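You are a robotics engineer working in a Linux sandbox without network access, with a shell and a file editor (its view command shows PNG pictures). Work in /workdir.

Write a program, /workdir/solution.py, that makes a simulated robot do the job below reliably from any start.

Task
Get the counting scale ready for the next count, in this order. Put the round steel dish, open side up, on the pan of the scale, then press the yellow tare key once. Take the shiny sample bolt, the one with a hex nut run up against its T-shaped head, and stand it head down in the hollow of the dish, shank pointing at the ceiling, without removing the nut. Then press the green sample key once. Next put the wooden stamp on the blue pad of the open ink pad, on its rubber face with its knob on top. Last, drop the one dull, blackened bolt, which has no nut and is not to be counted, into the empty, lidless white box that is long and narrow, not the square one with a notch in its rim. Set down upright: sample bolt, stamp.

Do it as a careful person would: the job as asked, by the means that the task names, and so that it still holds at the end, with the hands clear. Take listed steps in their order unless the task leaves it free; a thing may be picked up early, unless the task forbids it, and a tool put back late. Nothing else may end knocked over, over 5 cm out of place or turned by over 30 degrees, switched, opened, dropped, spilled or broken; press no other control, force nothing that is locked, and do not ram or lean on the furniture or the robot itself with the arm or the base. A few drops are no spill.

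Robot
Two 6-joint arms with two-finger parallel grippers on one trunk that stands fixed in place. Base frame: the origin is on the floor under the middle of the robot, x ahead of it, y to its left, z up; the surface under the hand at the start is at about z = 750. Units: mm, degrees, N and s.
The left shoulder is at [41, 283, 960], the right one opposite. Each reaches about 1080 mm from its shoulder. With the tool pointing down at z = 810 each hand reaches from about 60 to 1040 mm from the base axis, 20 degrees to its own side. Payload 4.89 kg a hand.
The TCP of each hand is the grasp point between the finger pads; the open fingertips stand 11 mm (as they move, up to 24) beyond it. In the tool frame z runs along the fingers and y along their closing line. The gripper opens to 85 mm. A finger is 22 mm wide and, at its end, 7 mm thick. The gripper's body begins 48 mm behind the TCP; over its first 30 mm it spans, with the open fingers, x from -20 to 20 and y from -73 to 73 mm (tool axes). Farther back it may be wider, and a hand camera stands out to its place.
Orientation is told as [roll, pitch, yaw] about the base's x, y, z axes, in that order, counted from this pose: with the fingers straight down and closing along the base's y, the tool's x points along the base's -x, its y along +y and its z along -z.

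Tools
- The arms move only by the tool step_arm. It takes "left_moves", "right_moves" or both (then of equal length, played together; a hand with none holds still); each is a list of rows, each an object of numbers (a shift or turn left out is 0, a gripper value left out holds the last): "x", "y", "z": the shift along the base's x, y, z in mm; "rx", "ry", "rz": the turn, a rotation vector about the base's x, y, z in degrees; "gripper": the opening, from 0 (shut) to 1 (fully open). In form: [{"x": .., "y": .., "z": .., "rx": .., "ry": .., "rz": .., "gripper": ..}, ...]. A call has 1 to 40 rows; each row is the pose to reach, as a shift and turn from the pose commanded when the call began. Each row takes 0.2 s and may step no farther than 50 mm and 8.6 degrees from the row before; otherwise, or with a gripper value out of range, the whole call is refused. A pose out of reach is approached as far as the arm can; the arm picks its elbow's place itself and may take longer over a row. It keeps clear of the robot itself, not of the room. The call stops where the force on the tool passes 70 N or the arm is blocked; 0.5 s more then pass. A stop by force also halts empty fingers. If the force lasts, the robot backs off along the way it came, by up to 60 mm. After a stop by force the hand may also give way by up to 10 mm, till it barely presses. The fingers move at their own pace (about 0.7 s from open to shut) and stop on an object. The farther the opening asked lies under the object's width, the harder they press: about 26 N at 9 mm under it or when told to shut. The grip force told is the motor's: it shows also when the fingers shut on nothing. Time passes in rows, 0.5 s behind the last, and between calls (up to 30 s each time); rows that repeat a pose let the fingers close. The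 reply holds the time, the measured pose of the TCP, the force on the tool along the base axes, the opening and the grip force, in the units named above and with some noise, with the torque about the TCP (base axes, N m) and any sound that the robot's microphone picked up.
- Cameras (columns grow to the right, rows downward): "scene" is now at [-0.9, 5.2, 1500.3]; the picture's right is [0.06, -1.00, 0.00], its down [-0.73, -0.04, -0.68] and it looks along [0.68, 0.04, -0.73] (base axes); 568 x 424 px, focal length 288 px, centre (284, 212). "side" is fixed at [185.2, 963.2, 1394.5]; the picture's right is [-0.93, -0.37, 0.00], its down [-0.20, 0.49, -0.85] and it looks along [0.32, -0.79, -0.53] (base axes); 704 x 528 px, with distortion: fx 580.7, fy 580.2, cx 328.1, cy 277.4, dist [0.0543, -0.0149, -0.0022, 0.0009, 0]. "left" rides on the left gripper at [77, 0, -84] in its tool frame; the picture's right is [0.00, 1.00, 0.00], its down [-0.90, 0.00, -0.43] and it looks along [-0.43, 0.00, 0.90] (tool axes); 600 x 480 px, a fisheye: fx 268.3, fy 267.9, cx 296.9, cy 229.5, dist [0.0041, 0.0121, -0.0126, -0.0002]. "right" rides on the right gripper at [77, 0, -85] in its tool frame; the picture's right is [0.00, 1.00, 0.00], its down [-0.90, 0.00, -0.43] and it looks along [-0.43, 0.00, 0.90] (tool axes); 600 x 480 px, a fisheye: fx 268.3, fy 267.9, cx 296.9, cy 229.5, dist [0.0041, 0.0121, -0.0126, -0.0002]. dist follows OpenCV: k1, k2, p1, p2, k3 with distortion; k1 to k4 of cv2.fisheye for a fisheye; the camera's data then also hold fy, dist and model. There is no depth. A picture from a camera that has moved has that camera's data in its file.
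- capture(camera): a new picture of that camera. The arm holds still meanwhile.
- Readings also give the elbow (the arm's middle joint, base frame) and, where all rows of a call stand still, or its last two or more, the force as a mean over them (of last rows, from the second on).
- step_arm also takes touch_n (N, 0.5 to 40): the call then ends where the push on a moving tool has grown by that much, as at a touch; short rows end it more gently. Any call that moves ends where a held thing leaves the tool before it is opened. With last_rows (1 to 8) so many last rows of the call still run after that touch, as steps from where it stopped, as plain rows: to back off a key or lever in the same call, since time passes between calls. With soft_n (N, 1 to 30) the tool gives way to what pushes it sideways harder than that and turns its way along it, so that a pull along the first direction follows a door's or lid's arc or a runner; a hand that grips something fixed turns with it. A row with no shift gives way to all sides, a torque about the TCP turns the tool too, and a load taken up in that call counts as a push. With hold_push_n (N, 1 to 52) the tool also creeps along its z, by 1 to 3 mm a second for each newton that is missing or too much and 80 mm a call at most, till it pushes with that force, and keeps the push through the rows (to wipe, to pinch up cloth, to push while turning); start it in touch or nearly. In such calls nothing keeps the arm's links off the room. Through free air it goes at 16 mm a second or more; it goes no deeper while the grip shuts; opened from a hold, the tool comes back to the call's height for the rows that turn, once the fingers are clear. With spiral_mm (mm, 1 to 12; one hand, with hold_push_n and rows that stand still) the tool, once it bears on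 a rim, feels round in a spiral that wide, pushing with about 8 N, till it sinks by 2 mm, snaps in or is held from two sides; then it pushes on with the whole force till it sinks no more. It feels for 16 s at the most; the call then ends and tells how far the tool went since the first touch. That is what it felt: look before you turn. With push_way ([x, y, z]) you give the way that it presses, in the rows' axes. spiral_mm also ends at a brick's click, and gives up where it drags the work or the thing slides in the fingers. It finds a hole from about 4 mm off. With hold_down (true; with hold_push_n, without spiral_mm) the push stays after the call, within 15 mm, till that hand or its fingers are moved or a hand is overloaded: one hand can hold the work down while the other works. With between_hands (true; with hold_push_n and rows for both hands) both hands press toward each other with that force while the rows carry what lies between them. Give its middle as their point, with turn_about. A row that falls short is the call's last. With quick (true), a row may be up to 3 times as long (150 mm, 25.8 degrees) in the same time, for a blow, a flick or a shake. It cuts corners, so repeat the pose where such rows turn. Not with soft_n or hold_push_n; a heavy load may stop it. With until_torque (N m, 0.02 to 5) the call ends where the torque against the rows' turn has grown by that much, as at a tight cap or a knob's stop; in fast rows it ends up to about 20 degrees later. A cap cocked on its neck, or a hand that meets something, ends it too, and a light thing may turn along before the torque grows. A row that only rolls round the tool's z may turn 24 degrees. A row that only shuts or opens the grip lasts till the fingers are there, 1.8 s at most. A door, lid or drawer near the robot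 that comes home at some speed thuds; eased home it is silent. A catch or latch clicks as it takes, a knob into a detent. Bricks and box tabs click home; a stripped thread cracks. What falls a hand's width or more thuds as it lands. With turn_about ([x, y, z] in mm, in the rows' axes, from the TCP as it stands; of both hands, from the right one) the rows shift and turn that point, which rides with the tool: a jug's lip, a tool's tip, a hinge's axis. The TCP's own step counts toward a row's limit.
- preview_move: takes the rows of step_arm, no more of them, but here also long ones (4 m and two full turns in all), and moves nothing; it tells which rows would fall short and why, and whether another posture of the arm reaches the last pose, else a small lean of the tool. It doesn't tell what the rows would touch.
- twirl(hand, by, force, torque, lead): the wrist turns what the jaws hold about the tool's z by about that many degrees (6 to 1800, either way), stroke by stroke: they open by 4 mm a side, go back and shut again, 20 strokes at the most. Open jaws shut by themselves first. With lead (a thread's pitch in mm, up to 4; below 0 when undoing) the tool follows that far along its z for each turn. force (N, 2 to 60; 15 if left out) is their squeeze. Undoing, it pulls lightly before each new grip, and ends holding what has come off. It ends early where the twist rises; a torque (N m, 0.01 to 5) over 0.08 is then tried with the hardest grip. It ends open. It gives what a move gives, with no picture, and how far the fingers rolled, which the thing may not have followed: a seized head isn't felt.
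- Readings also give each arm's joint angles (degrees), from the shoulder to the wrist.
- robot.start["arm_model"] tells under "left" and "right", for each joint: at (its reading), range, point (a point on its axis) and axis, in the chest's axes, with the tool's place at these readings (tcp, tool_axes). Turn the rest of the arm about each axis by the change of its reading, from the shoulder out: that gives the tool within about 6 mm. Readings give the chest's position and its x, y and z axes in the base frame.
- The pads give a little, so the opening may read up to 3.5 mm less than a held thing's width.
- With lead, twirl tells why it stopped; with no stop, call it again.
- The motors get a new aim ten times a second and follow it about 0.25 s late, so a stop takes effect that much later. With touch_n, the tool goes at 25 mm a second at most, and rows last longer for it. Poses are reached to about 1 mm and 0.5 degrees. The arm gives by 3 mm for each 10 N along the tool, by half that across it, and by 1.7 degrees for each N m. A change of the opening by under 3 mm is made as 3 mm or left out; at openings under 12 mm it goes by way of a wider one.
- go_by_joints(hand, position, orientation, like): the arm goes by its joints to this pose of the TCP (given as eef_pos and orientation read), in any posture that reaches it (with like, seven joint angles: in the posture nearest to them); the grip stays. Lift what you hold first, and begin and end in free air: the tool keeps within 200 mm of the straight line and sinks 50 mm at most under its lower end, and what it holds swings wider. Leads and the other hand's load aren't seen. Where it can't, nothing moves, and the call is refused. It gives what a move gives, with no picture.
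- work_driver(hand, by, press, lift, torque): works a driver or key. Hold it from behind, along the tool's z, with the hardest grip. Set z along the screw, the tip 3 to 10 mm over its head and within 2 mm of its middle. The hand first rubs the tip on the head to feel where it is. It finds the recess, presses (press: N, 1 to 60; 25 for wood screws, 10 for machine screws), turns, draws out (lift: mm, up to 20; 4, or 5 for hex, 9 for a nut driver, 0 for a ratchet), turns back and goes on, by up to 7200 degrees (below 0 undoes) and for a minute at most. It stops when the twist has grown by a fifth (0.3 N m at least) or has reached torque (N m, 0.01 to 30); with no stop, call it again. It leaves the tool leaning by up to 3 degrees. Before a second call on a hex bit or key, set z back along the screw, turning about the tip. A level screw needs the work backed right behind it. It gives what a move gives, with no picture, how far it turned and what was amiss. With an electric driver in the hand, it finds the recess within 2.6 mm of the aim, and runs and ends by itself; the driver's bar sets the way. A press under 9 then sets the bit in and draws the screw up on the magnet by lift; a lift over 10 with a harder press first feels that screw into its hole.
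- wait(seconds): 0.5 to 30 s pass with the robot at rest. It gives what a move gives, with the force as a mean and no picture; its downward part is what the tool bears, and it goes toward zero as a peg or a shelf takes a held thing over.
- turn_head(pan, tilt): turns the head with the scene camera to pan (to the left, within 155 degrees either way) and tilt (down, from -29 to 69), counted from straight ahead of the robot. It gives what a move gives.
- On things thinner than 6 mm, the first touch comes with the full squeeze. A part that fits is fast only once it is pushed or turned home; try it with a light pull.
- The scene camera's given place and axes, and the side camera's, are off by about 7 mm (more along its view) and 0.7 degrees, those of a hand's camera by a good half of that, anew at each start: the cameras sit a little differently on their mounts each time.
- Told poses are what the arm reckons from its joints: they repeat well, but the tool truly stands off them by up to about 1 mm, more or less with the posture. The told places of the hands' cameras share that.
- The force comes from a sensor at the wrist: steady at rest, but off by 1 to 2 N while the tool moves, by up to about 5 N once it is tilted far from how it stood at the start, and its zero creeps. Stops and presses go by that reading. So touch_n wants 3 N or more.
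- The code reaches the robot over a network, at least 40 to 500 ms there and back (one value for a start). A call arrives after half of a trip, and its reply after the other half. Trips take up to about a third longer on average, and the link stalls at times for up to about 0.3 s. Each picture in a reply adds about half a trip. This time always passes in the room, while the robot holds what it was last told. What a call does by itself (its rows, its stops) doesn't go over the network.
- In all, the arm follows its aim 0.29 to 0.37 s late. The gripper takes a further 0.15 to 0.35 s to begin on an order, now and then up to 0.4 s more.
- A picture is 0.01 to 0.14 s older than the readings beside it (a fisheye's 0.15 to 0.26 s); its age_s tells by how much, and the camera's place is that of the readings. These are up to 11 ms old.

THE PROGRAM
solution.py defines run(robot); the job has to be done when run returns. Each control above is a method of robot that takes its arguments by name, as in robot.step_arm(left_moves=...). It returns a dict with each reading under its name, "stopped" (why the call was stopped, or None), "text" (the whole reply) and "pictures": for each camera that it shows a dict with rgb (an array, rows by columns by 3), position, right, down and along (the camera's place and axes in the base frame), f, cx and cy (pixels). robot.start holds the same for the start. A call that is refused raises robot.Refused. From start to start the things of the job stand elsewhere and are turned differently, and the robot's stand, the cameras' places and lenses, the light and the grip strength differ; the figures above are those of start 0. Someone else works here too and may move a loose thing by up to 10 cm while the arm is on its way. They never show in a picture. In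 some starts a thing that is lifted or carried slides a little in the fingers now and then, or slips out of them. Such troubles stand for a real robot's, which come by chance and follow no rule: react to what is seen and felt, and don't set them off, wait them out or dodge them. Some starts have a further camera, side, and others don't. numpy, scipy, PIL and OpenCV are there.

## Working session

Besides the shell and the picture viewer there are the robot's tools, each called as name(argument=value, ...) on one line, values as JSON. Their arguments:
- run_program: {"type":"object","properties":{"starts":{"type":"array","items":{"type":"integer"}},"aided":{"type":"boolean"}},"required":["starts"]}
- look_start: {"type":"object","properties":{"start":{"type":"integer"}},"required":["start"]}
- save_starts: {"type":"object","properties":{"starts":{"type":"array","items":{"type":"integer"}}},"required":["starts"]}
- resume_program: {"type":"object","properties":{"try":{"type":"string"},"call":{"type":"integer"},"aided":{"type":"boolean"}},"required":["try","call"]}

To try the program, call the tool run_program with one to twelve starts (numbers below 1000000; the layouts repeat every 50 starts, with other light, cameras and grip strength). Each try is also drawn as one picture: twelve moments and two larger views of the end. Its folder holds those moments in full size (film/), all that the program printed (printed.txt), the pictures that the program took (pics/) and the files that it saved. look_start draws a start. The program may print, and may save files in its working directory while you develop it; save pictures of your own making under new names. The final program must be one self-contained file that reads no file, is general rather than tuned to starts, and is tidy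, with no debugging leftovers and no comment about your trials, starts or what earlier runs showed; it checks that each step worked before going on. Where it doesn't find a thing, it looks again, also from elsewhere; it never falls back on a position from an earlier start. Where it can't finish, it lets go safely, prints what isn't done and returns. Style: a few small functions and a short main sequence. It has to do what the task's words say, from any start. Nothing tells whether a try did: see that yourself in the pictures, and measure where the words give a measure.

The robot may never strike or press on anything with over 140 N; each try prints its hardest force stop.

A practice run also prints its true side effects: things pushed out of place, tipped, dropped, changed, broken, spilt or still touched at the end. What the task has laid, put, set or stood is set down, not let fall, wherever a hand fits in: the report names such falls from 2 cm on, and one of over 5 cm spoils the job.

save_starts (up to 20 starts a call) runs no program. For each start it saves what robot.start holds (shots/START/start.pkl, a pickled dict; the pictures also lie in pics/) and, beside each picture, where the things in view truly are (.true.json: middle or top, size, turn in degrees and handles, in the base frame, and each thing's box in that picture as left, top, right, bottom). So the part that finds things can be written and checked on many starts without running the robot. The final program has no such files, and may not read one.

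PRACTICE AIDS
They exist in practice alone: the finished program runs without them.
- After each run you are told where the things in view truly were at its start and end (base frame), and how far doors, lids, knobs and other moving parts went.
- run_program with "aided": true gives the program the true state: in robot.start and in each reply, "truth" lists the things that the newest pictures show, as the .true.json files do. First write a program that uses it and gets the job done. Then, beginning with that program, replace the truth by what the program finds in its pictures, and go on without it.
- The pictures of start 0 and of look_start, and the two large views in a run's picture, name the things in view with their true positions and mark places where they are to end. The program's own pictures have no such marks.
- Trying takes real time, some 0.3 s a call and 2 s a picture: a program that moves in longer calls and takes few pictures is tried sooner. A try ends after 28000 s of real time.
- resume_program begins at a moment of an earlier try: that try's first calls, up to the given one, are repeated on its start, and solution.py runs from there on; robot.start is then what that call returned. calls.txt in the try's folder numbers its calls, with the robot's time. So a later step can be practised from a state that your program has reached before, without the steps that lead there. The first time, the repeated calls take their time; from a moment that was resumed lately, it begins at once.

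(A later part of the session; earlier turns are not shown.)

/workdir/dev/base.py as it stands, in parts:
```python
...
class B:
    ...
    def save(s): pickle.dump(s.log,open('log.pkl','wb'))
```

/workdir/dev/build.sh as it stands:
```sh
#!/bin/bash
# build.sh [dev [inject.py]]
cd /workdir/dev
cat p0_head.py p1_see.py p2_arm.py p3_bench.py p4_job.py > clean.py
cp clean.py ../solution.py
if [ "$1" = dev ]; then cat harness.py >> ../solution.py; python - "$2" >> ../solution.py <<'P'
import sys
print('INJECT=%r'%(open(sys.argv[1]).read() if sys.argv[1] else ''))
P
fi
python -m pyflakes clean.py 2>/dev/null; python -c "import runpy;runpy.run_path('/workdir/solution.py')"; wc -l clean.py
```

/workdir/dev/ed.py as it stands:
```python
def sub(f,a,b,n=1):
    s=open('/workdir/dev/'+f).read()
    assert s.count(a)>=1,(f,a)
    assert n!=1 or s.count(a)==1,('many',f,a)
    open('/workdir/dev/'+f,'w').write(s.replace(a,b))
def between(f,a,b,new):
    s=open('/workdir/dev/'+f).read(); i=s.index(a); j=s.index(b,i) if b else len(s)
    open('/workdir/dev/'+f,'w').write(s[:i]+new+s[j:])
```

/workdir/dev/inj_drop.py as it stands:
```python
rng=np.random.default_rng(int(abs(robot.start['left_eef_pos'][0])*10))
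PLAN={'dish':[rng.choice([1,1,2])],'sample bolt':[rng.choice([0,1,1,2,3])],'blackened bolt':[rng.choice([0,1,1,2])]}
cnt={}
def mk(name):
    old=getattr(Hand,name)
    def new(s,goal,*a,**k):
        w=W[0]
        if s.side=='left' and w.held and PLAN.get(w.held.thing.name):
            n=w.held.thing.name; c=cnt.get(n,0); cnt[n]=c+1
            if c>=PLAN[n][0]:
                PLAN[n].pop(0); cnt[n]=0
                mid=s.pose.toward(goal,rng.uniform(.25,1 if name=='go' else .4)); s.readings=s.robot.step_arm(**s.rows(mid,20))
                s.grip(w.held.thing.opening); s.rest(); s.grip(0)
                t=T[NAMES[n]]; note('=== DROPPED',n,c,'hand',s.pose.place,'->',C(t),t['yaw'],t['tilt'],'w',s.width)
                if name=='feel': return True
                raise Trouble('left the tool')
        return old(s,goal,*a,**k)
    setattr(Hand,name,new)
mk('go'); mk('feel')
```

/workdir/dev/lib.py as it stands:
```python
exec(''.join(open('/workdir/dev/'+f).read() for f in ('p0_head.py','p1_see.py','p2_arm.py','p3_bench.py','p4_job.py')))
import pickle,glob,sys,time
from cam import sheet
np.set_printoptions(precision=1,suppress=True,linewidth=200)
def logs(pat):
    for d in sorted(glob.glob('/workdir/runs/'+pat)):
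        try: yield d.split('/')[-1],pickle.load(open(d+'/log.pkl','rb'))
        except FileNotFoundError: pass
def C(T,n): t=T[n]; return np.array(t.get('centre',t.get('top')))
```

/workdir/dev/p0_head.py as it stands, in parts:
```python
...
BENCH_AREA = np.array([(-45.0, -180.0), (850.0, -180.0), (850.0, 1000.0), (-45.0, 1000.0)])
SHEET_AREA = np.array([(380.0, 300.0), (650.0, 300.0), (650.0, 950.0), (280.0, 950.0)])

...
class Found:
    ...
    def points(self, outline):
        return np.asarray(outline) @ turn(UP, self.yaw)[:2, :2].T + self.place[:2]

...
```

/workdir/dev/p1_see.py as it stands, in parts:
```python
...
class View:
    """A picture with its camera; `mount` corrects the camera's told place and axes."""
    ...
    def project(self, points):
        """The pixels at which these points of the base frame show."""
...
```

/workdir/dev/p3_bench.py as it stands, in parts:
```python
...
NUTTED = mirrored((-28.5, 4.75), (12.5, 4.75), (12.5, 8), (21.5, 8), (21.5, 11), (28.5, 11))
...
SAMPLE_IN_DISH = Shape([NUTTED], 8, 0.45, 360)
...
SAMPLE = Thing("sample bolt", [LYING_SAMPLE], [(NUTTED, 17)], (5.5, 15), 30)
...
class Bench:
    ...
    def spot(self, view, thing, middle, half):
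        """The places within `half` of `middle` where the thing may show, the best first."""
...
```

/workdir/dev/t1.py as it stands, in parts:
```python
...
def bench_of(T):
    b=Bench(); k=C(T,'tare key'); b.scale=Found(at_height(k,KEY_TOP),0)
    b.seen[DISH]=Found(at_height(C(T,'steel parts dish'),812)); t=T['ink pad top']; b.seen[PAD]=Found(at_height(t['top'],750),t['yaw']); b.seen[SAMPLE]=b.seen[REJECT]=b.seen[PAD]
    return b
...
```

```bash
cd /workdir/dev && cat > t2.py <<'E'
from lib import *
exec(open('t1.py').read().split("print('flat")[0].split('\n',1)[1])
run,log=next(logs('023_start181'))
ims=[]
for i in range(18,len(log)):
    nm,p,m,T=log[i]
    if not nm.startswith('look_down/find'): continue
    v=View(p,m); b=bench_of(T)
    for f in b.spot(v,SAMPLE,v.place,45):
        if f.shape is SAMPLE_IN_DISH:
            print(i,nm,v.place,f.place,f.yaw,round(f.score,2),C(T,'sample bolt'),T['sample bolt']['yaw'],T['sample bolt']['tilt'],C(T,'steel parts dish'))
            if f.score>1.1 and len(ims)<4:
                im=p['rgb'].copy(); pts=v.project(np.c_[f.points(NUTTED),np.full(len(NUTTED),f.place[2]+8)])
                cv2.polylines(im,[np.int32(pts)],True,(255,0,0),1); ims.append(im)
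from PIL import Image
Image.fromarray(np.vstack([np.hstack(ims[:2]),np.hstack((ims*2)[2:4])])).save('m0.png')
E
python t2.py; cat /workdir/runs/023_start181/notes.txt | cut -c1-150 | head -50
```

```text
19 look_down/find/new/stand_sample_in_dish [ 442.8 -269.3 1064. ] [ 436.9 -273.1  826. ] 91.0 1.15 [ 437. -274.  833.] 89.0 95 [ 434. -249.  833.]
19 look_down/find/new/stand_sample_in_dish [ 442.8 -269.3 1064. ] [ 404.9 -249.1  826. ] 167.0 0.76 [ 437. -274.  833.] 89.0 95 [ 434. -249.  833.]
25 look_down/find/new/stand_sample_in_dish [ 361.4 -231.4 1049.7] [ 401.7 -236.7  826. ] 174.0 0.65 [ 437. -274.  833.] 89.0 95 [ 434. -249.  833.]
43 look_down/find/new/stand_sample_in_dish [ 469.6 -174.8 1050. ] [ 437.8 -214.9  826. ] 92.0 0.77 [ 437. -274.  833.] 89.0 95 [ 434. -249.  833.]
43 look_down/find/new/stand_sample_in_dish [ 469.6 -174.8 1050. ] [ 422.8 -217.9  826. ] 104.0 0.62 [ 437. -274.  833.] 89.0 95 [ 434. -249.  833.]
43 look_down/find/new/stand_sample_in_dish [ 469.6 -174.8 1050. ] [ 422.8 -217.9  826. ] 104.0 0.62 [ 437. -274.  833.] 89.0 95 [ 434. -249.  833.]
44 look_down/find/new/stand_sample_in_dish [ 469.7 -267.8 1064.1] [ 442.3 -281.4  826. ] 263.0 1.23 [ 437. -274.  833.] 89.0 95 [ 434. -249.  833.]
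44 look_down/find/new/stand_sample_in_dish [ 469.7 -267.8 1064.1] [ 422.8 -244.4  826. ] 334.0 0.67 [ 437. -274.  833.] 89.0 95 [ 434. -249.  833.]
45 look_down/find/new/stand_sample_in_dish [ 394.1 -306.8 1050.5] [ 437.1 -270.9  826. ] 88.0 1.13 [ 437. -274.  833.] 89.0 95 [ 434. -249.  833.]
51 look_down/find/new/close_in/new [ 439.7 -270.7 1063.3] [ 436.9 -273.3  826. ] 91.0 1.11 [ 437. -274.  833.] 89.0 95 [ 434. -249.  833.]
51 look_down/find/new/close_in/new [ 439.7 -270.7 1063.3] [ 404.4 -249.8  826. ] 168.0 0.73 [ 437. -274.  833.] 89.0 95 [ 434. -249.  833.]
51 look_down/find/new/close_in/new [ 439.7 -270.7 1063.3] [ 438.4 -230.3  826. ] 88.0 0.6 [ 437. -274.  833.] 89.0 95 [ 434. -249.  833.]
55 look_down/find/new/close_in/new [ 361.  -232.7 1050. ] [ 402.  -236.8  826. ] 174.0 0.66 [ 437. -274.  833.] 89.0 95 [ 434. -249.  833.]
74 look_down/find/new/close_in/new [ 393.6 -306.7 1050.5] [ 436.8 -271.4  826. ] 88.0 1.17 [ 437. -274.  833.] 89.0 95 [ 434. -249.  833.]
75 look_down/find/new/close_in/new [ 419.6 -324.3 1050.2] [ 437.3 -277.6  826. ] 90.0 1.15 [ 437. -274.  833.] 89.0 95 [ 434. -249.  833.]
79 look_down/find/new/close_in/new [ 440.6 -270.2 1064.6] [ 436.3 -273.1  826. ] 88.0 1.18 [ 437. -274.  833.] 89.0 95 [ 434. -249.  833.]
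79 look_down/find/new/close_in/new [ 440.6 -270.2 1064.6] [ 404.8 -250.1  826. ] 169.0 0.75 [ 437. -274.  833.] 89.0 95 [ 434. -249.  833.]
79 look_down/find/new/close_in/new [ 440.6 -270.2 1064.6] [ 438.8 -230.6  826. ] 88.0 0.6 [ 437. -274.  833.] 89.0 95 [ 434. -249.  833.]
84 look_down/find/new/close_in/new [ 360.7 -231.9 1049.3] [ 401.4 -238.4  826. ] 178.0 0.66 [ 437. -274.  833.] 89.0 95 [ 434. -249.  833.]
85 look_down/find/new/close_in/new [ 469.7 -192.6 1050.1] [ 437.9 -215.8  826. ] 92.0 0.75 [ 437. -274.  833.] 89.0 95 [ 434. -249.  833.]
92 look_down/find/new/close_in/new [ 392.2 -210.5 1050.4] [ 407.1 -228.2  826. ] 153.0 0.71 [ 437. -274.  833.] 89.0 95 [ 434. -249.  833.]
92 look_down/find/new/close_in/new [ 392.2 -210.5 1050.4] [ 436.6 -248.7  826. ] 1.0 0.61 [ 437. -274.  833.] 89.0 95 [ 434. -249.  833.]
103 look_down/find/new/close_in/new [ 470.3 -174.3 1050.3] [ 438.2 -215.1  826. ] 92.0 0.77 [ 437. -274.  833.] 89.0 95 [ 434. -249.  833.]
103 look_down/find/new/close_in/new [ 470.3 -174.3 1050.3] [ 423.2 -217.6  826. ] 103.0 0.64 [ 437. -274.  833.] 89.0 95 [ 434. -249.  833.]
103 look_down/find/new/close_in/new [ 470.3 -174.3 1050.3] [ 423.2 -217.6  826. ] 103.0 0.64 [ 437. -274.  833.] 89.0 95 [ 434. -249.  833.]
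104 look_down/find/new/close_in/new [ 393.7 -306.4 1050.3] [ 436.9 -270.7  826. ] 87.0 1.11 [ 437. -274.  833.] 89.0 95 [ 434. -249.  833.]
105 look_down/find/new/close_in/new [ 468.9 -267.6 1064. ] [ 443.5 -281.3  826. ] 265.0 1.22 [ 437. -274.  833.] 89.0 95 [ 434. -249.  833.]
105 look_down/find/new/close_in/new [ 468.9 -267.6 1064. ] [ 423.  -244.3  826. ] 334.0 0.66 [ 437. -274.  833.] 89.0 95 [ 434. -249.  833.]
112 look_down/find/new/stand_sample_in_dish [ 362.3 -231.7 1050. ] [ 401.7 -237.9  826. ] 177.0 0.64 [ 437. -274.  833.] 89.0 95 [ 434. -249.  833.]
131 look_down/find/new/stand_sample_in_dish [ 394.2 -307.8 1050. ] [ 436.6 -270.4  826. ] 88.0 1.09 [ 437. -274.  833.] 89.0 95 [ 434. -249.  833.]
144 look_down/find/new/stand_sample_in_dish [ 360.8 -231.8 1049.1] [ 401.9 -236.4  826. ] 173.0 0.65 [ 437. -274.  833.] 89.0 95 [ 434. -249.  833.]
162 look_down/find/new/stand_sample_in_dish [ 470.6 -175.6 1050.7] [ 439.8 -215.3  826. ] 90.0 0.77 [ 437. -274.  833.] 89.0 95 [ 434. -249.  833.]
163 look_down/find/new/stand_sample_in_dish [ 469.7 -267.5 1064.3] [ 443.4 -280.7  826. ] 267.0 1.24 [ 437. -274.  833.] 89.0 95 [ 434. -249.  833.]
163 look_down/find/new/stand_sample_in_dish [ 469.7 -267.5 1064.3] [ 422.9 -243.7  826. ] 332.0 0.65 [ 437. -274.  833.] 89.0 95 [ 434. -249.  833.]
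164 look_down/find/new/stand_sample_in_dish [ 444.1 -178.1 1050. ] [ 420.1 -217.6  826. ] 105.0 0.79 [ 437. -274.  833.] 89.0 95 [ 434. -249.  833.]
169 look_down/find/new/close_in/new [ 441.  -272.2 1065.1] [ 437.  -273.1  826. ] 91.0 1.1 [ 437. -274.  833.] 89.0 95 [ 434. -249.  833.]
169 look_down/find/new/close_in/new [ 441.  -272.2 1065.1] [ 405.  -249.6  826. ] 168.0 0.74 [ 437. -274.  833.] 89.0 95 [ 434. -249.  833.]
174 look_down/find/new/close_in/new [ 362.1 -231.3 1049.6] [ 405.1 -249.7  826. ] 183.0 0.6 [ 437. -274.  833.] 89.0 95 [ 434. -249.  833.]
183 look_down/find/new/close_in/new [ 469.1 -269.6 1063.8] [ 443.1 -281.3  826. ] 269.0 1.22 [ 437. -274.  833.] 89.0 95 [ 434. -249.  833.]
183 look_down/find/new/close_in/new [ 469.1 -269.6 1063.8] [ 423.1 -244.8  826. ] 334.0 0.7 [ 437. -274.  833.] 89.0 95 [ 434. -249.  833.]
193 look_down/find/new/close_in/new [ 469.8 -269.3 1064.3] [ 443.4 -281.1  826. ] 267.0 1.27 [ 437. -274.  833.] 89.0 95 [ 434. -249.  833.]
193 look_down/find/new/close_in/new [ 469.8 -269.3 1064.3] [ 432.4 -231.6  826. ] 268.0 0.66 [ 437. -274.  833.] 89.0 95 [ 434. -249.  833.]
194 look_down/find/new/close_in/new [ 457.  -175.5 1049.9] [ 425.  -215.8  826. ] 97.0 0.79 [ 437. -274.  833.] 89.0 95 [ 434. -249.  833.]
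195 look_down/find/new/close_in/new [ 393.7 -306.9 1050.1] [ 436.9 -271.   826. ] 88.0 1.01 [ 437. -274.  833.] 89.0 95 [ 434. -249.  833.]
197 look_down/find/new/stand_sample_in_dish [ 440.  -272.2 1064.3] [ 436.  -273.1  826. ] 88.0 1.16 [ 437. -274.  833.] 89.0 95 [ 434. -249.  833.]
197 look_down/find/new/stand_sample_in_dish [ 440.  -272.2 1064.3] [ 404.5 -250.1  826. ] 169.0 0.78 [ 437. -274.  833.] 89.0 95 [ 434. -249.  833.]
197 look_down/find/new/stand_sample_in_dish [ 440.  -272.2 1064.3] [ 438.  -230.6  826. ] 88.0 0.62 [ 437. -274.  833.] 89.0 95 [ 434. -249.  833.]
203 look_down/find/new/stand_sample_in_dish [ 362.2 -232.3 1050.5] [ 402.1 -237.1  826. ] 174.0 0.65 [ 437. -274.  833.] 89.0 95 [ 434. -249.  833.]
211 look_down/find/new/stand_sample_in_dish [ 467.8 -269.5 1063.8] [ 442.9 -280.7  826. ] 269.0 1.18 [ 437. -274.  833.] 89.0 95 [ 434. -249.  833.]
211 look_down/find/new/stand_sample_in_dish [ 467.8 -269.5 1063.8] [ 422.9 -244.7  826. ] 334.0 0.7 [ 437. -274.  833.] 89.0 95 [ 434. -249.  833.]
221 look_down/find/new/stand_sample_in_dish [ 468.4 -268.  1064.4] [ 442.7 -281.   826. ] 269.0 1.21 [ 437. -274.  833.] 89.0 95 [ 434. -249.  833.]
221 look_down/find/new/stand_sample_in_dish [ 468.4 -268.  1064.4] [ 423.2 -245.   826. ] 332.0 0.69 [ 437. -274.  833.] 89.0 95 [ 434. -249.  833.]
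222 look_down/find/new/stand_sample_in_dish [ 394.2 -306.5 1050.2] [ 430.6 -278.3  826. ] 268.0 0.94 [ 437. -274.  833.] 89.0 95 [ 434. -249.  833.]
228 look_down/find/new/close_in/new [ 440.3 -272.1 1064.7] [ 436.7 -273.   826. ] 91.0 1.11 [ 437. -274.  833.] 89.0 95 [ 434. -249.  833.]
228 look_down/find/new/close_in/new [ 440.3 -272.1 1064.7] [ 404.2 -250.5  826. ] 170.0 0.76 [ 437. -274.  833.] 89.0 95 [ 434. -249.  833.]
228 look_down/find/new/close_in/new [ 440.3 -272.1 1064.7] [ 438.2 -230.5  826. ] 88.0 0.63 [ 437. -274.  833.] 89.0 95 [ 434. -249.  833.]
233 look_down/find/new/close_in/new [ 362.5 -232.  1050. ] [ 401.7 -238.5  826. ] 178.0 0.64 [ 437. -274.  833.] 89.0 95 [ 434. -249.  833.]
242 look_down/find/new/close_in/new [ 391.8 -205.  1049.5] [ 406.9 -228.5  826. ] 153.0 0.7 [ 437. -274.  833.] 89.0 95 [ 434. -249.  833.]
252 look_down/find/new/close_in/new [ 393.7 -309.2 1050.1] [ 430.4 -278.6  826. ] 268.0 0.95 [ 437. -274.  833.] 89.0 95 [ 434. -249.  833.]
254 look_down/find/new/close_in/new [ 467.9 -268.6 1062.7] [ 442.4 -281.3  826. ] 263.0 1.21 [ 437. -274.  833.] 89.0 95 [ 434. -249.  833.]
254 look_down/find/new/close_in/new [ 467.9 -268.6 1062.7] [ 422.9 -244.8  826. ] 335.0 0.68 [ 437. -274.  833.] 89.0 95 [ 434. -249.  833.]
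262 look_down/find/new/stand_sample_in_dish [ 361.5 -232.2 1049.9] [ 401.8 -238.6  826. ] 180.0 0.65 [ 437. -274.  833.] 89.0 95 [ 434. -249.  833.]
281 look_down/find/new/stand_sample_in_dish [ 469.2 -267.1 1064.6] [ 442.1 -281.   826. ] 263.0 1.24 [ 437. -274.  833.] 89.0 95 [ 434. -249.  833.]
281 look_down/find/new/stand_sample_in_dish [ 469.2 -267.1 1064.6] [ 423.1 -244.5  826. ] 334.0 0.67 [ 437. -274.  833.] 89.0 95 [ 434. -249.  833.]
282 look_down/find/new/stand_sample_in_dish [ 457.8 -176.2 1049. ] [ 426.4 -215.6  826. ] 95.0 0.8 [ 437. -274.  833.] 89.0 95 [ 434. -249.  833.]
283 look_down/find/new/stand_sample_in_dish [ 393.  -309.1 1050.1] [ 438.5 -271.1  826. ] 91.0 1.03 [ 437. -274.  833.] 89.0 95 [ 434. -249.  833.]
283 look_down/find/new/stand_sample_in_dish [ 393.  -309.1 1050.1] [ 409.5 -281.6  826. ] 241.0 0.62 [ 437. -274.  833.] 89.0 95 [ 434. -249.  833.]
290 look_down/find/new/close_in/new [ 441.5 -271.9 1065. ] [ 433.8 -280.9  826. ] 261.0 1.09 [ 437. -274.  833.] 89.0 95 [ 434. -249.  833.]
290 look_down/find/new/close_in/new [ 441.5 -271.9 1065. ] [ 404.8 -239.9  826. ] 168.0 0.73 [ 437. -274.  833.] 89.0 95 [ 434. -249.  833.]
290 look_down/find/new/close_in/new [ 441.5 -271.9 1065. ] [ 438.3 -230.4  826. ] 88.0 0.6 [ 437. -274.  833.] 89.0 95 [ 434. -249.  833.]
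293 look_down/find/new/close_in/new [ 362.7 -231.3 1051.3] [ 401.9 -236.6  826. ] 173.0 0.66 [ 437. -274.  833.] 89.0 95 [ 434. -249.  833.]
312 look_down/find/new/close_in/new [ 393.6 -309.8 1050.2] [ 436.3 -270.4  826. ] 88.0 1.06 [ 437. -274.  833.] 89.0 95 [ 434. -249.  833.]
313 look_down/find/new/close_in/new [ 418.4 -326.6 1050.1] [ 437.2 -283.8  826. ] 272.0 1.14 [ 437. -274.  833.] 89.0 95 [ 434. -249.  833.]
316 look_down/find/new/stand_sample_in_dish [ 439.7 -272.2 1064.3] [ 436.9 -273.1  826. ] 91.0 1.17 [ 437. -274.  833.] 89.0 95 [ 434. -249.  833.]
316 look_down/find/new/stand_sample_in_dish [ 439.7 -272.2 1064.3] [ 404.9 -250.1  826. ] 169.0 0.75 [ 437. -274.  833.] 89.0 95 [ 434. -249.  833.]
316 look_down/find/new/stand_sample_in_dish [ 439.7 -272.2 1064.3] [ 437.9 -230.6  826. ] 90.0 0.6 [ 437. -274.  833.] 89.0 95 [ 434. -249.  833.]
321 look_down/find/new/stand_sample_in_dish [ 362.5 -232.4 1050.2] [ 402.3 -236.7  826. ] 174.0 0.62 [ 437. -274.  833.] 89.0 95 [ 434. -249.  833.]
340 look_down/find/new/stand_sample_in_dish [ 393.7 -306.1 1049.7] [ 438.9 -271.6  826. ] 91.0 0.94 [ 437. -274.  833.] 89.0 95 [ 434. -249.  833.]
341 look_down/find/new/stand_sample_in_dish [ 468.6 -266.9 1064.1] [ 443.3 -280.9  826. ] 266.0 1.19 [ 437. -274.  833.] 89.0 95 [ 434. -249.  833.]
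341 look_down/find/new/stand_sample_in_dish [ 468.6 -266.9 1064.1] [ 422.8 -244.4  826. ] 332.0 0.67 [ 437. -274.  833.] 89.0 95 [ 434. -249.  833.]
   40 cal right [-1.2  1.6 -5.4 -0.2  0.3  0. ]
   69 cal left [ 4.1  1.1  5.  -0.1 -0.1 -0. ]
   84 find stamp err [-0.1  0.6] a1 z750 s0.91 pic 2
   96 find dish err [-2.3 -1.6] a-0 z750 s0.61 pic 4
  103 hover dish err [-0.2 -0.9] a-0 z750 s0.36 spin 1 pic 5
  108 feel left False [0.5 0.3 0.4] 
  110 TRUE-MOVED steel parts dish [365. -23. 771.] -98.0 -> [362. -23. 771.] -101.0 tilt 0 hand [365.3, 49.4, 793.4]
  110 took dish 3.6
  114 TRUE-SLID steel parts dish [-0.9 -0.3  4. ] at [ 406. -167.  852.] tilt 3 w 2.9
  118 TRUE-SLID steel parts dish [-1.3  7.4 17.5] at [ 408. -166.  833.] tilt 0 w 0.0
  118 === DROPPED dish 1 hand [408.8 -92.3 879.1] -> [ 408. -166.  833.] -101.0 0 w 0.0
  118 PRINT Trouble: left the tool
  142 find dish err [0.6 0.6] a-0 z812 s0.67 pic 7
  148 hover dish err [-0.8 -1.6] a-0 z812 s0.43 spin 0 pic 8
  153 feel left False [-0.5  0.1  0.2] 
  155 took dish 2.9
  164 feel left True [ 0.2 -0.3 21.8] 
  174 find dish err [1.3 0.8] a-0 z812 s0.74 pic 10
  193 feel right True [ 0.6 -0.4  7.3] click 
  211 find sample bolt err [1.1 0.5] a2 z750 s0.74 pic 15
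  222 hover sample bolt err [0.6 1. ] a-1 z750 s0.72 spin -88 pic 16
  228 feel left False [ 0.1  0.2 -0. ] 
  230 took sample bolt 10.1
  237 hover dish err [2.  1.5] a-0 z812 s0.52 spin -90 pic 17
  243 TRUE-SLID sample bolt [31.3  1.5 46.2] at [ 437. -274.  833.] tilt 95 w 0.0
  243 === DROPPED sample bolt 2 hand [ 436.2 -226.   898.2] -> [ 437. -274.  833.] 89.0 95 w 0.0
  243 PRINT Trouble: left the tool
  450 find sample bolt err [-58.9 138.2] a95 z812 s0.48 pic 45
  463 find blackened bolt err [1.5 0.5] a-2 z750 s0.82 pic 47
  658 find sample bolt err [-87.8 121.3] a0 z812 s0.55 pic 76
  856 find sample bolt err [2.1 0.7] a-1 z826 s0.45 pic 105
  856 PRINT Trouble: the hand has no room or no reach there
 1060 find sample bolt err [-150.5  643. ] a-1 z750 s0.56 pic 133
 1073 find blackened bolt err [1.4 0.5] a-2 z750 s0.80 pic 135
 1074 PREVIEW left hand would fall short: row 12, 13, 14 (row 12: the arm would meet the robot's body; short by 25.0 mm and 7.0 degrees; another postu
 1074 PREVIEW left hand would fall short: row 12, 13, 14, 15 (row 12: the arm would meet the robot's body; short by 8.0 mm and 2.0 degrees; another po
 1083 hover sample bolt err [-147.5  640. ] a-6 z750 s0.47 spin 88 pic 136
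 1083 PREVIEW left hand would fall short: row 3, 4, 5 (row 3: the arm would meet the robot's body; short by 15.0 mm and 5.0 degrees; another posture o
 1083 PREVIEW left hand would fall short: row 14, 15, 16, 17, 18, 19, 20, 21, 22, 23, 24, 25, 26, 27, 28, 29, 30, 31 (row 14: the arm would meet the r
 1089 feel left True [-0.6 -6.2 12.3] 
 1092 STOP stopped in row 1 (left hand): the held thing left the tool; the commanded pose is now the measured one [] [287.8, 350.1, 792.1] 0.0
 1092 PRINT Trouble: the sample bolt is not properly between the fingers
 1286 find sample bolt err [-58.9 138. ] a94 z812 s0.50 pic 164
 1297 find blackened bolt err [1.3 0.4] a-1 z750 s0.80 pic 166
 1490 find sample bolt err [-59.4 138.8] a95 z812 s0.48 pic 195
 1494 hover sample bolt err [-59.4 138.8] a95 z812 s0.48 spin 3 pic 195
 1500 feel left False [-0.1  0.  -0.2] 
 1502 PRINT Trouble: the sample bolt is not properly between the fingers
 1698 find sample bolt err [-59.1 138.3] a94 z812 s0.48 pic 223
 1710 find blackened bolt err [1.2 0.4] a-1 z750 s0.80 pic 225
```

View /workdir/dev/m0.png

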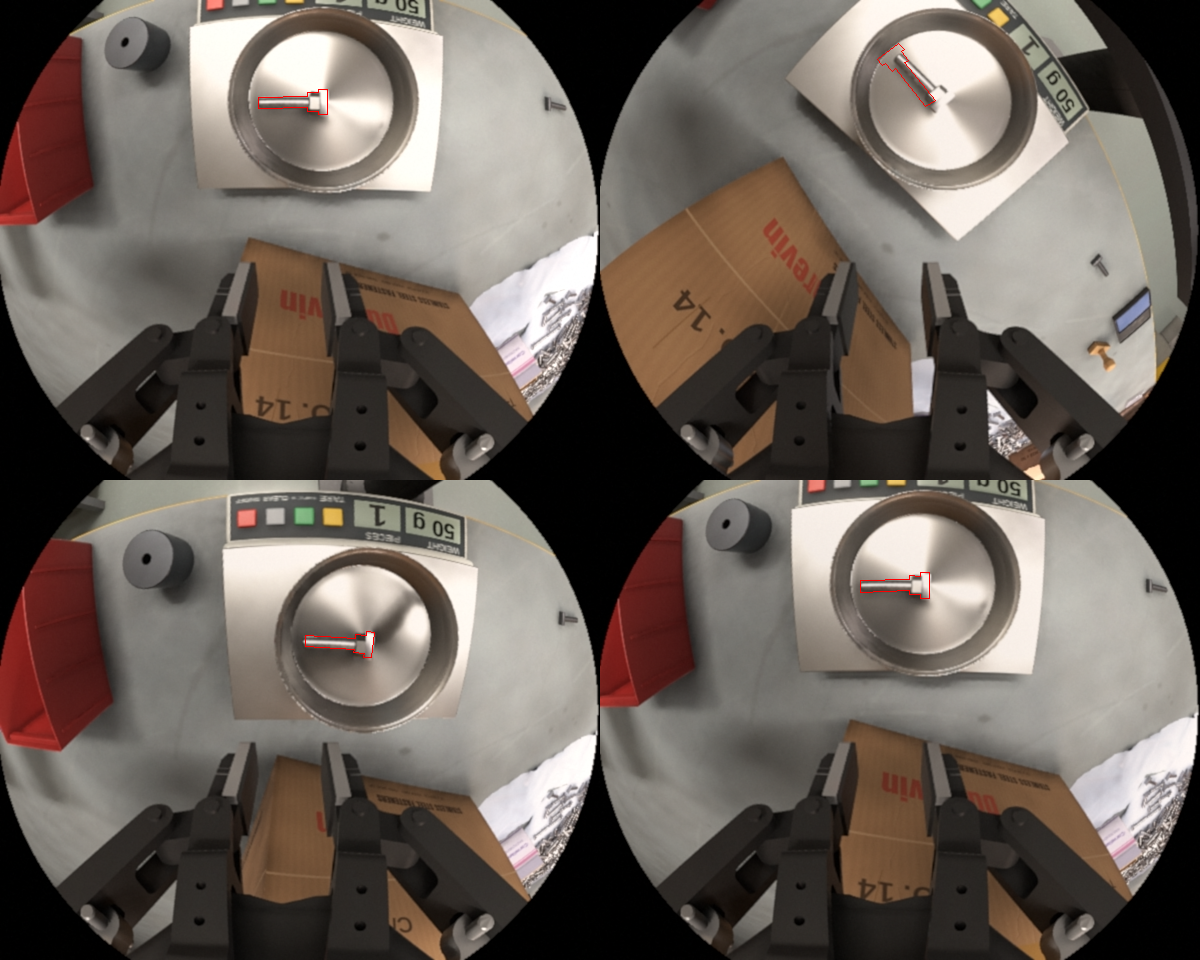

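```bash
cd /workdir/dev && python - <<'E'
from ed import *
sub('p0_head.py','SHEET_AREA = np.array([(380.0, 300.0), (650.0, 300.0), (650.0, 950.0), (280.0, 950.0)])','SHEET_AREA = np.array([(280.0, 300.0), (650.0, 300.0), (650.0, 950.0), (280.0, 950.0)])')
E
python t1.py | tail -4; ./build.sh dev inj_drop.py
```

```text
023_start180 blackened t-bolt true [(0.87, 'dark', 750), (0.72, 'steel', 750)] 
   false [(0.83, 'steel', 750), (0.83, 'steel', 750), (0.76, 'steel', 750), (0.61, 'steel', 750)]
023_start182 blackened t-bolt true [(1.08, 'dark', 750), (0.92, 'steel', 750)] 
   false [(0.8, 'steel', 750), (0.8, 'steel', 750), (0.79, 'steel', 750), (0.79, 'steel', 750), (0.78, 'steel', 750), (0.77, 'steel', 750)]
1066 clean.py
```

run_program(starts=[179,180,181,183], aided=true)

```text
start 179: the program ran to its end; ended at 523 s after 385 calls; force stops 0; side effects: none; picture: runs/024_start179/film.png
truly, at the start (base frame, mm): steel parts dish middle [356.0, 48.0, 771.0], turned 129.0 degrees; scale pan top [435.0, -200.0, 812.0], turned -90.0 degrees; tare key middle [321.0, -224.0, 789.0], slid to -0.0 (shut 0.0, open 2.0); sample bolt middle [520.0, 52.0, 757.0], turned 90.0 degrees; dish top [356.0, 48.0, 764.0], turned 129.0 degrees; sample key middle [321.0, -250.0, 789.0], slid to -0.0 (shut 0.0, open 2.0); rubber stamp middle [426.0, 548.0, 789.0], turned -147.0 degrees; ink pad top [392.0, 433.0, 764.0], turned 166.0 degrees; blackened t-bolt middle [551.0, 249.0, 755.0], turned 154.0 degrees; oblong lidless box middle [987.0, 276.0, 800.0], turned -139.0 degrees; shipping carton near flap middle [742.0, -140.0, 1113.0], turned to -0.0 degrees (shut 0.0, open 150.0); scale pan middle [435.0, -200.0, 808.0], turned -90.0 degrees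; counting scale middle [405.0, -200.0, 777.0], turned -90.0 degrees; shipping carton right flap middle [858.0, -274.0, 1119.0], turned to -0.0 degrees (shut 0.0, open 150.0); shipping carton left flap middle [915.0, -99.0, 1119.0], turned to -0.0 degrees (shut 0.0, open 150.0); hex nut middle [520.0, 69.0, 759.0], turned 90.0 degrees
truly, at the end (base frame, mm): steel parts dish middle [438.0, -199.0, 833.0], turned 126.0 degrees; scale pan top [435.0, -201.0, 812.0], turned -90.0 degrees; tare key middle [321.0, -224.0, 789.0], slid to -0.0 (shut 0.0, open 2.0); sample bolt middle [434.0, -195.0, 854.0], turned -90.0 degrees; dish top [438.0, -199.0, 826.0], turned 126.0 degrees; sample key middle [321.0, -251.0, 789.0], slid to -0.0 (shut 0.0, open 2.0); rubber stamp middle [389.0, 433.0, 803.0], turned 164.0 degrees; ink pad top [392.0, 433.0, 764.0], turned 166.0 degrees; blackened t-bolt middle [982.0, 276.0, 758.0], turned 180.0 degrees; oblong lidless box middle [987.0, 276.0, 800.0], turned -139.0 degrees; part-filled box left dust flap middle [426.0, -739.0, 865.0], turned to 120.0 degrees (shut 0.0, open 120.0); part-filled box lid middle [573.0, -813.0, 948.0], turned to 112.0 degrees (shut 0.0, open 112.0); reject bin middle [410.0, -590.0, 812.0], turned -90.0 degrees; bore gauge middle [350.0, -400.0, 778.0], turned -90.0 degrees; ink pad middle [383.0, 398.0, 758.0], turned 166.0 degrees; part-filled box right dust flap middle [434.0, -900.0, 866.0], turned to 115.0 degrees (shut 0.0, open 115.0)
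truly, parts that move: tare key slides from 0 (shut) to 2 (open) mm: -0 at the start, -0 to 2 on the way, -0 at the end; sample key slides from 0 (shut) to 2 (open) mm: -0 at the start, -0 to 1.7 on the way, -0 at the end; shipping carton near flap turns from 0 (shut) to 150 (open) degrees: -0 at the start, -0 to -0 on the way, -0 at the end; shipping carton right flap turns from 0 (shut) to 150 (open) degrees: -0 at the start, -0 to -0 on the way, -0 at the end; shipping carton left flap turns from 0 (shut) to 150 (open) degrees: -0 at the start, -0 to -0 on the way, -0 at the end; clear key slides from 0 (shut) to 2 (open) mm: -0 at the start, -0 to -0 on the way, -0 at the end; power key slides from 0 (shut) to 2 (open) mm: -0 at the start, -0 to -0 on the way, -0 at the end; part-filled box left dust flap turns from 0 (shut) to 120 (open) degrees: 120 at the start, 120 to 120 on the way, 120 at the end
Trouble: left the tool
Trouble: left the tool
All steps are done.

start 180: the program ran to its end; ended at 604 s after 427 calls; force stops 0; side effects: none; picture: runs/024_start180/film.png
truly, at the start (base frame, mm): steel parts dish middle [406.0, 145.0, 771.0], turned -25.0 degrees; scale pan top [485.0, -200.0, 812.0], turned -90.0 degrees; tare key middle [371.0, -224.0, 789.0], slid to -0.0 (shut 0.0, open 2.0); sample bolt middle [570.0, 52.0, 757.0], turned 90.0 degrees; dish top [406.0, 145.0, 764.0], turned -25.0 degrees; sample key middle [371.0, -250.0, 789.0], slid to -0.0 (shut 0.0, open 2.0); rubber stamp middle [455.0, 508.0, 789.0], turned 162.0 degrees; ink pad top [445.0, 401.0, 764.0], turned 119.0 degrees; blackened t-bolt middle [604.0, 326.0, 755.0], turned 171.0 degrees; oblong lidless box middle [1037.0, 276.0, 800.0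], turned -139.0 degrees; shipping carton near flap middle [792.0, -140.0, 1113.0], turned to -0.0 degrees (shut 0.0, open 150.0); scale pan middle [485.0, -200.0, 808.0], turned -90.0 degrees; counting scale middle [455.0, -200.0, 777.0], turned -90.0 degrees; hex nut middle [570.0, 69.0, 759.0], turned 90.0 degrees; ink pad middle [413.0, 384.0, 758.0], turned 119.0 degrees; shipping carton left flap middle [965.0, -99.0, 1119.0], turned to -0.0 degrees (shut 0.0, open 150.0)
truly, at the end (base frame, mm): steel parts dish middle [485.0, -200.0, 833.0], turned -26.0 degrees; scale pan top [485.0, -200.0, 812.0], turned -90.0 degrees; tare key middle [371.0, -224.0, 789.0], slid to -0.0 (shut 0.0, open 2.0); sample bolt middle [487.0, -199.0, 854.0], turned -90.0 degrees; dish top [485.0, -200.0, 826.0], turned -26.0 degrees; sample key middle [371.0, -250.0, 789.0], slid to -0.0 (shut 0.0, open 2.0); rubber stamp middle [444.0, 404.0, 803.0], turned 119.0 degrees; ink pad top [445.0, 402.0, 764.0], turned 119.0 degrees; blackened t-bolt middle [1035.0, 274.0, 758.0], turned 180.0 degrees; oblong lidless box middle [1037.0, 276.0, 800.0], turned -139.0 degrees; part-filled box left dust flap middle [476.0, -739.0, 865.0], turned to 120.0 degrees (shut 0.0, open 120.0); reject bin middle [460.0, -590.0, 812.0], turned -90.0 degrees; part-filled box lid middle [623.0, -813.0, 948.0], turned to 112.0 degrees (shut 0.0, open 112.0); bore gauge middle [400.0, -400.0, 778.0], turned -90.0 degrees; ink pad middle [413.0, 384.0, 758.0], turned 119.0 degrees; power key middle [371.0, -303.0, 789.0], slid to -0.0 (shut 0.0, open 2.0)
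truly, parts that move: tare key slides from 0 (shut) to 2 (open) mm: -0 at the start, -0 to 2 on the way, -0 at the end; sample key slides from 0 (shut) to 2 (open) mm: -0 at the start, -0 to 1.5 on the way, -0 at the end; shipping carton near flap turns from 0 (shut) to 150 (open) degrees: -0 at the start, -0 to -0 on the way, -0 at the end; shipping carton left flap turns from 0 (shut) to 150 (open) degrees: -0 at the start, -0 to -0 on the way, -0 at the end; clear key slides from 0 (shut) to 2 (open) mm: -0 at the start, -0 to -0 on the way, -0 at the end; part-filled box left dust flap turns from 0 (shut) to 120 (open) degrees: 120 at the start, 120 to 120 on the way, 120 at the end; part-filled box lid turns from 0 (shut) to 112 (open) degrees: 112 at the start, 112 to 112 on the way, 112 at the end; power key slides from 0 (shut) to 2 (open) mm: -0 at the start, -0 to -0 on the way, -0 at the end
Trouble: left the tool
Trouble: left the tool
Trouble: left the tool
All steps are done.

start 181: the program ran to its end; ended at 643 s after 450 calls; force stops 0; side effects: none; picture: runs/024_start181/film.png
truly, at the start (base frame, mm): steel parts dish middle [365.0, -23.0, 771.0], turned -98.0 degrees; scale pan top [435.0, -250.0, 812.0], turned -90.0 degrees; tare key middle [321.0, -274.0, 789.0], slid to -0.0 (shut 0.0, open 2.0); sample bolt middle [520.0, 2.0, 757.0], turned 90.0 degrees; dish top [365.0, -23.0, 764.0], turned -98.0 degrees; sample key middle [321.0, -300.0, 789.0], slid to -0.0 (shut 0.0, open 2.0); rubber stamp middle [453.0, 381.0, 789.0], turned 116.0 degrees; ink pad top [341.0, 346.0, 764.0], turned -2.0 degrees; blackened t-bolt middle [374.0, 132.0, 755.0], turned 98.0 degrees; oblong lidless box middle [987.0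, 226.0, 800.0], turned -139.0 degrees; shipping carton near flap middle [742.0, -190.0, 1113.0], turned to -0.0 degrees (shut 0.0, open 150.0); scale pan middle [435.0, -250.0, 808.0], turned -90.0 degrees; counting scale middle [405.0, -250.0, 777.0], turned -90.0 degrees; shipping carton right flap middle [858.0, -324.0, 1119.0], turned to -0.0 degrees (shut 0.0, open 150.0); hex nut middle [520.0, 19.0, 759.0], turned 90.0 degrees; clear key middle [321.0, -327.0, 789.0], slid to -0.0 (shut 0.0, open 2.0)
truly, at the end (base frame, mm): steel parts dish middle [435.0, -249.0, 833.0], turned -103.0 degrees; scale pan top [435.0, -250.0, 812.0], turned -90.0 degrees; tare key middle [321.0, -274.0, 789.0], slid to -0.0 (shut 0.0, open 2.0); sample bolt middle [438.0, -250.0, 854.0], turned -90.0 degrees; dish top [435.0, -249.0, 826.0], turned -103.0 degrees; sample key middle [321.0, -300.0, 789.0], slid to -0.0 (shut 0.0, open 2.0); rubber stamp middle [338.0, 343.0, 803.0], turned 174.0 degrees; ink pad top [341.0, 346.0, 764.0], turned -2.0 degrees; blackened t-bolt middle [982.0, 226.0, 758.0], turned 177.0 degrees; oblong lidless box middle [987.0, 226.0, 800.0], turned -139.0 degrees; part-filled box left dust flap middle [426.0, -789.0, 865.0], turned to 120.0 degrees (shut 0.0, open 120.0); reject bin middle [410.0, -640.0, 812.0], turned -90.0 degrees; bore gauge middle [350.0, -450.0, 778.0], turned -90.0 degrees; part-filled box lid middle [574.0, -862.0, 948.0], turned to 112.0 degrees (shut 0.0, open 112.0); power key middle [321.0, -353.0, 789.0], slid to -0.0 (shut 0.0, open 2.0); hex nut middle [438.0, -250.0, 837.0], turned -90.0 degrees
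truly, parts that move: tare key slides from 0 (shut) to 2 (open) mm: -0 at the start, -0 to 1.7 on the way, -0 at the end; sample key slides from 0 (shut) to 2 (open) mm: -0 at the start, -0 to 1.5 on the way, -0 at the end; shipping carton near flap turns from 0 (shut) to 150 (open) degrees: -0 at the start, -0 to -0 on the way, -0 at the end; shipping carton right flap turns from 0 (shut) to 150 (open) degrees: -0 at the start, -0 to -0 on the way, -0 at the end; clear key slides from 0 (shut) to 2 (open) mm: -0 at the start, -0 to -0 on the way, -0 at the end; power key slides from 0 (shut) to 2 (open) mm: -0 at the start, -0 to -0 on the way, -0 at the end; part-filled box left dust flap turns from 0 (shut) to 120 (open) degrees: 120 at the start, 120 to 120 on the way, 120 at the end; part-filled box lid turns from 0 (shut) to 112 (open) degrees: 112 at the start, 112 to 112 on the way, 112 at the end
Trouble: left the tool
Trouble: left the tool
Trouble: left the tool
All steps are done.

start 183: the program ran to its end; ended at 470 s after 343 calls; force stops 0; side effects: none; picture: runs/024_start183/film.png
truly, at the start (base frame, mm): steel parts dish middle [347.0, 56.0, 771.0], turned 99.0 degrees; scale pan top [435.0, -300.0, 812.0], turned -90.0 degrees; tare key middle [321.0, -324.0, 789.0], slid to -0.0 (shut 0.0, open 2.0); sample bolt middle [520.0, -48.0, 757.0], turned 90.0 degrees; dish top [347.0, 56.0, 764.0], turned 99.0 degrees; sample key middle [321.0, -350.0, 789.0], slid to -0.0 (shut 0.0, open 2.0); rubber stamp middle [433.0, 444.0, 789.0], turned 8.0 degrees; ink pad top [374.0, 292.0, 764.0], turned 36.0 degrees; blackened t-bolt middle [467.0, 90.0, 755.0], turned 121.0 degrees; oblong lidless box middle [987.0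, 176.0, 800.0], turned -139.0 degrees; shipping carton near flap middle [742.0, -240.0, 1113.0], turned to -0.0 degrees (shut 0.0, open 150.0); shipping carton right flap middle [858.0, -374.0, 1119.0], turned to -0.0 degrees (shut 0.0, open 150.0); shipping carton left flap middle [915.0, -199.0, 1119.0], turned to -0.0 degrees (shut 0.0, open 150.0); free end of the plastic sheet middle [754.0, 239.0, 752.0], its own corners [[609.0, 612.0, 750.0], [707.0, 33.0, 751.0], [981.0, -16.0, 750.0], [748.0, 592.0, 751.0]], 100% lying open; t-bolt middle [773.0, 278.0, 755.0], turned 70.0 degrees; scale pan middle [435.0, -300.0, 808.0], turned -90.0 degrees
truly, at the end (base frame, mm): steel parts dish middle [438.0, -301.0, 833.0], turned 103.0 degrees; scale pan top [436.0, -301.0, 812.0], turned -90.0 degrees; tare key middle [321.0, -324.0, 789.0], slid to -0.0 (shut 0.0, open 2.0); sample bolt middle [441.0, -302.0, 854.0], turned -90.0 degrees; dish top [438.0, -301.0, 826.0], turned 103.0 degrees; sample key middle [321.0, -350.0, 789.0], slid to -0.0 (shut 0.0, open 2.0); rubber stamp middle [372.0, 291.0, 803.0], turned 41.0 degrees; ink pad top [374.0, 292.0, 764.0], turned 36.0 degrees; blackened t-bolt middle [984.0, 176.0, 758.0], turned 172.0 degrees; oblong lidless box middle [987.0, 176.0, 800.0], turned -139.0 degrees; reject bin middle [410.0, -690.0, 812.0], turned -90.0 degrees; bore gauge middle [350.0, -500.0, 778.0], turned -90.0 degrees; part-filled box left dust flap middle [426.0, -839.0, 865.0], turned to 120.0 degrees (shut 0.0, open 120.0); power key middle [321.0, -403.0, 789.0], slid to -0.0 (shut 0.0, open 2.0); hex nut middle [441.0, -302.0, 837.0], turned -90.0 degrees; clear key middle [321.0, -377.0, 789.0], slid to -0.0 (shut 0.0,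 open 2.0)
truly, parts that move: tare key slides from 0 (shut) to 2 (open) mm: -0 at the start, -0 to 2 on the way, -0 at the end; sample key slides from 0 (shut) to 2 (open) mm: -0 at the start, -0 to 1.3 on the way, -0 at the end; shipping carton near flap turns from 0 (shut) to 150 (open) degrees: -0 at the start, -0 to -0 on the way, -0 at the end; shipping carton right flap turns from 0 (shut) to 150 (open) degrees: -0 at the start, -0 to -0 on the way, -0 at the end; shipping carton left flap turns from 0 (shut) to 150 (open) degrees: -0 at the start, -0 to -0 on the way, -0 at the end; part-filled box left dust flap turns from 0 (shut) to 120 (open) degrees: 120 at the start, 120 to 120 on the way, 120 at the end; power key slides from 0 (shut) to 2 (open) mm: -0 at the start, -0 to -0 on the way, -0 at the end; clear key slides from 0 (shut) to 2 (open) mm: -0 at the start, -0 to -0 on the way, -0 at the end
Trouble: left the tool
Trouble: left the tool
Trouble: left the tool
All steps are done.
```

```bash
cd /workdir/dev; for d in ../runs/024*; do echo "== $d"; grep -h "TRUE-\|DROPPED\|STOP\|PRINT\|SPECIAL\|sample_stands\|cpu" $d/notes.txt | cut -c1-150; done
```

```text
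== ../runs/024_start179
  110 TRUE-SLID steel parts dish [ 1.6 58.8 52.5] at [389. -20. 788.] tilt 29 w 0.0
  110 === DROPPED dish 1 hand [388.8  16.5 879.7] -> [389. -20. 788.] 130.0 29 w 0.0
  110 PRINT Trouble: left the tool
  133 find dish err [-0.1  0.5] a51 z750 s1.08 SPECIAL pic 7
  149 TRUE-MOVED steel parts dish [387. -20. 788.] 130.0 -> [390.  25. 786.] 129.0 tilt 24 hand [388.9, 79.6, 787.1]
  151 TRUE-MOVED steel parts dish [390.  25. 786.] 129.0 -> [387.  25. 771.] 125.0 tilt 0 hand [388.7, 80.9, 949.8]
  263 TRUE-SLID sample bolt [ 9.4 -0.7  4.9] at [ 435. -195.  855.] tilt 2 w 9.9
  263 === DROPPED sample bolt 3 hand [ 436.1 -173.7  881. ] -> [ 435. -195.  855.] -90.0 2 w 9.9
  270 sample_stands [4.2 2.1 0. ] -2.0 1.98 true tilt 0 pic 20
  275 sample_stands [ 4.9 -0.7  0. ] 2.0 1.32 true tilt 0 pic 21
  281 sample_stands [2.8 2.1 0. ] 2.0 1.98 true tilt 0 pic 22
  431 STOP None ['heard: thud'] [772.9, 276.1, 942.0] 26.4
  434 TRUE-SLID blackened t-bolt [ 69.6  -1.6 154.5] at [783. 275. 755.] tilt 0 w 0.0
  434 === DROPPED blackened bolt 2 hand [772.9 276.1 942. ] -> [783. 275. 755.] -178.0 0 w 0.0
  434 PRINT Trouble: left the tool
  493 TRUE-MOVED blackened t-bolt [783. 275. 755.] -178.0 -> [783. 280. 756.] -179.0 tilt 2 hand [782.5, 279.6, 777.7]
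  506 STOP None ['heard: thud'] [976.7, 275.0, 870.0] 25.5
  516 PRINT All steps are done.
  523 cpu 50
== ../runs/024_start180
  115 TRUE-SLID steel parts dish [ 0.7 10.3 24.8] at [ 478. -174.  833.] tilt 0 w 0.0
  115 === DROPPED dish 1 hand [ 480.2 -102.1  880.7] -> [ 478. -174.  833.] -25.0 0 w 0.0
  115 PRINT Trouble: left the tool
  234 STOP None ['heard: thud, thud'] [532.5, -57.5, 932.5] 30.3
  237 TRUE-SLID sample bolt [ 109.6 -127.2  132.8] at [408.  35. 757.] tilt 95 w 0.0
  237 === DROPPED sample bolt 1 hand [532.5 -57.5 932.5] -> [408.  35. 757.] -94.0 95 w 0.0
  237 PRINT Trouble: left the tool
  309 sample_stands [-4.2 -1.4  0. ] 0.0 1.30 true tilt 0 pic 21
  314 sample_stands [4.2 0.  0. ] 4.0 1.46 true tilt 0 pic 22
  321 sample_stands [ 4.2 -0.7  0. ] 2.0 1.89 true tilt 0 pic 23
  486 STOP None ['heard: thud'] [605.2, 312.8, 930.1] 26.3
  489 TRUE-SLID blackened t-bolt [ -72.6 -147.5  161.4] at [677. 157. 755.] tilt 180 w 0.0
  489 === DROPPED blackened bolt 1 hand [605.2 312.8 930.1] -> [677. 157. 755.] 99.0 180 w 0.0
  489 PRINT Trouble: left the tool
  597 PRINT All steps are done.
  604 cpu 54
== ../runs/024_start181
  114 TRUE-SLID steel parts dish [-1.1  8.1 23.3] at [ 407. -166.  833.] tilt 0 w 0.0
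  114 === DROPPED dish 1 hand [409.1 -93.1 880. ] -> [ 407. -166.  833.] -101.0 0 w 0.0
  114 PRINT Trouble: left the tool
  236 TRUE-SLID sample bolt [ 32.4 -28.7  42.2] at [ 409. -269.  833.] tilt 95 w 0.0
  236 === DROPPED sample bolt 2 hand [ 437.  -225.8  897.6] -> [ 409. -269.  833.] 24.0 95 w 0.0
  236 PRINT Trouble: left the tool
  261 sample_stands [8.4 2.1 0. ] -2.0 0.26 true tilt 95 pic 18
  266 sample_stands [-3.5  3.5  0. ] 4.0 0.43 true tilt 95 pic 19
  273 sample_stands [7.7 2.1 0. ] -4.0 0.48 true tilt 95 pic 20
  285 find sample bolt err [-0.5  1. ] a0 z826 s1.51 SPECIAL pic 22
  306 hover sample bolt err [2.5 2. ] a0 z826 s1.05 SPECIAL spin 24 pic 25
  385 sample_stands [-4.9 -1.4  0. ] 2.0 1.51 true tilt 0 pic 31
  390 sample_stands [4.2 2.1 0. ] -2.0 1.41 true tilt 0 pic 32
  397 sample_stands [ 3.5 -2.8  0. ] 2.0 1.98 true tilt 0 pic 33
  553 STOP None ['heard: thud'] [374.6, 211.2, 929.5] 26.3
  555 TRUE-SLID blackened t-bolt [ -76.9 -101.8  184.6] at [485.  87. 755.] tilt 0 w 0.0
  555 === DROPPED blackened bolt 1 hand [374.6 211.2 929.5] -> [485.  87. 755.] -156.0 0 w 0.0
  555 PRINT Trouble: left the tool
  636 PRINT All steps are done.
  643 cpu 54
== ../runs/024_start183
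  101 TRUE-MOVED steel parts dish [347.  56. 771.] 99.0 -> [350.  53. 772.] 102.0 tilt 1 hand [347.3, 124.9, 792.4]
  112 TRUE-SLID steel parts dish [ 1.1  8.5 23.4] at [ 438. -301.  833.] tilt 0 w 0.0
  112 === DROPPED dish 2 hand [ 435.3 -228.2  878.4] -> [ 438. -301.  833.] 103.0 0 w 0.0
  112 PRINT Trouble: left the tool
  202 TRUE-SLID sample bolt [33.   0.8 17.7] at [ 441. -302.  854.] tilt 0 w 0.0
  202 === DROPPED sample bolt 2 hand [ 439.9 -279.8  909.3] -> [ 441. -302.  854.] -90.0 0 w 0.0
  202 PRINT Trouble: left the tool
  227 sample_stands [-2.1 -1.4  0. ] -2.0 1.05 true tilt 0 pic 15
  233 sample_stands [3.5 0.  0. ] 4.0 1.59 true tilt 0 pic 16
  239 sample_stands [ 4.2 -0.7  0. ] 2.0 1.87 true tilt 0 pic 17
  383 STOP None ['heard: thud'] [467.5, 150.4, 930.1] 26.4
  385 TRUE-SLID blackened t-bolt [-71.5 -24.4 183.4] at [581.  95. 755.] tilt 0 w 0.0
  385 === DROPPED blackened bolt 1 hand [467.5 150.4 930.1] -> [581.  95. 755.] 173.0 0 w 0.0
  385 PRINT Trouble: left the tool
  462 PRINT All steps are done.
  470 cpu 44
```

```bash
cd /workdir/dev && cp p?_*.py bak/ && ./build.sh dev
```

```text
1066 clean.py
```

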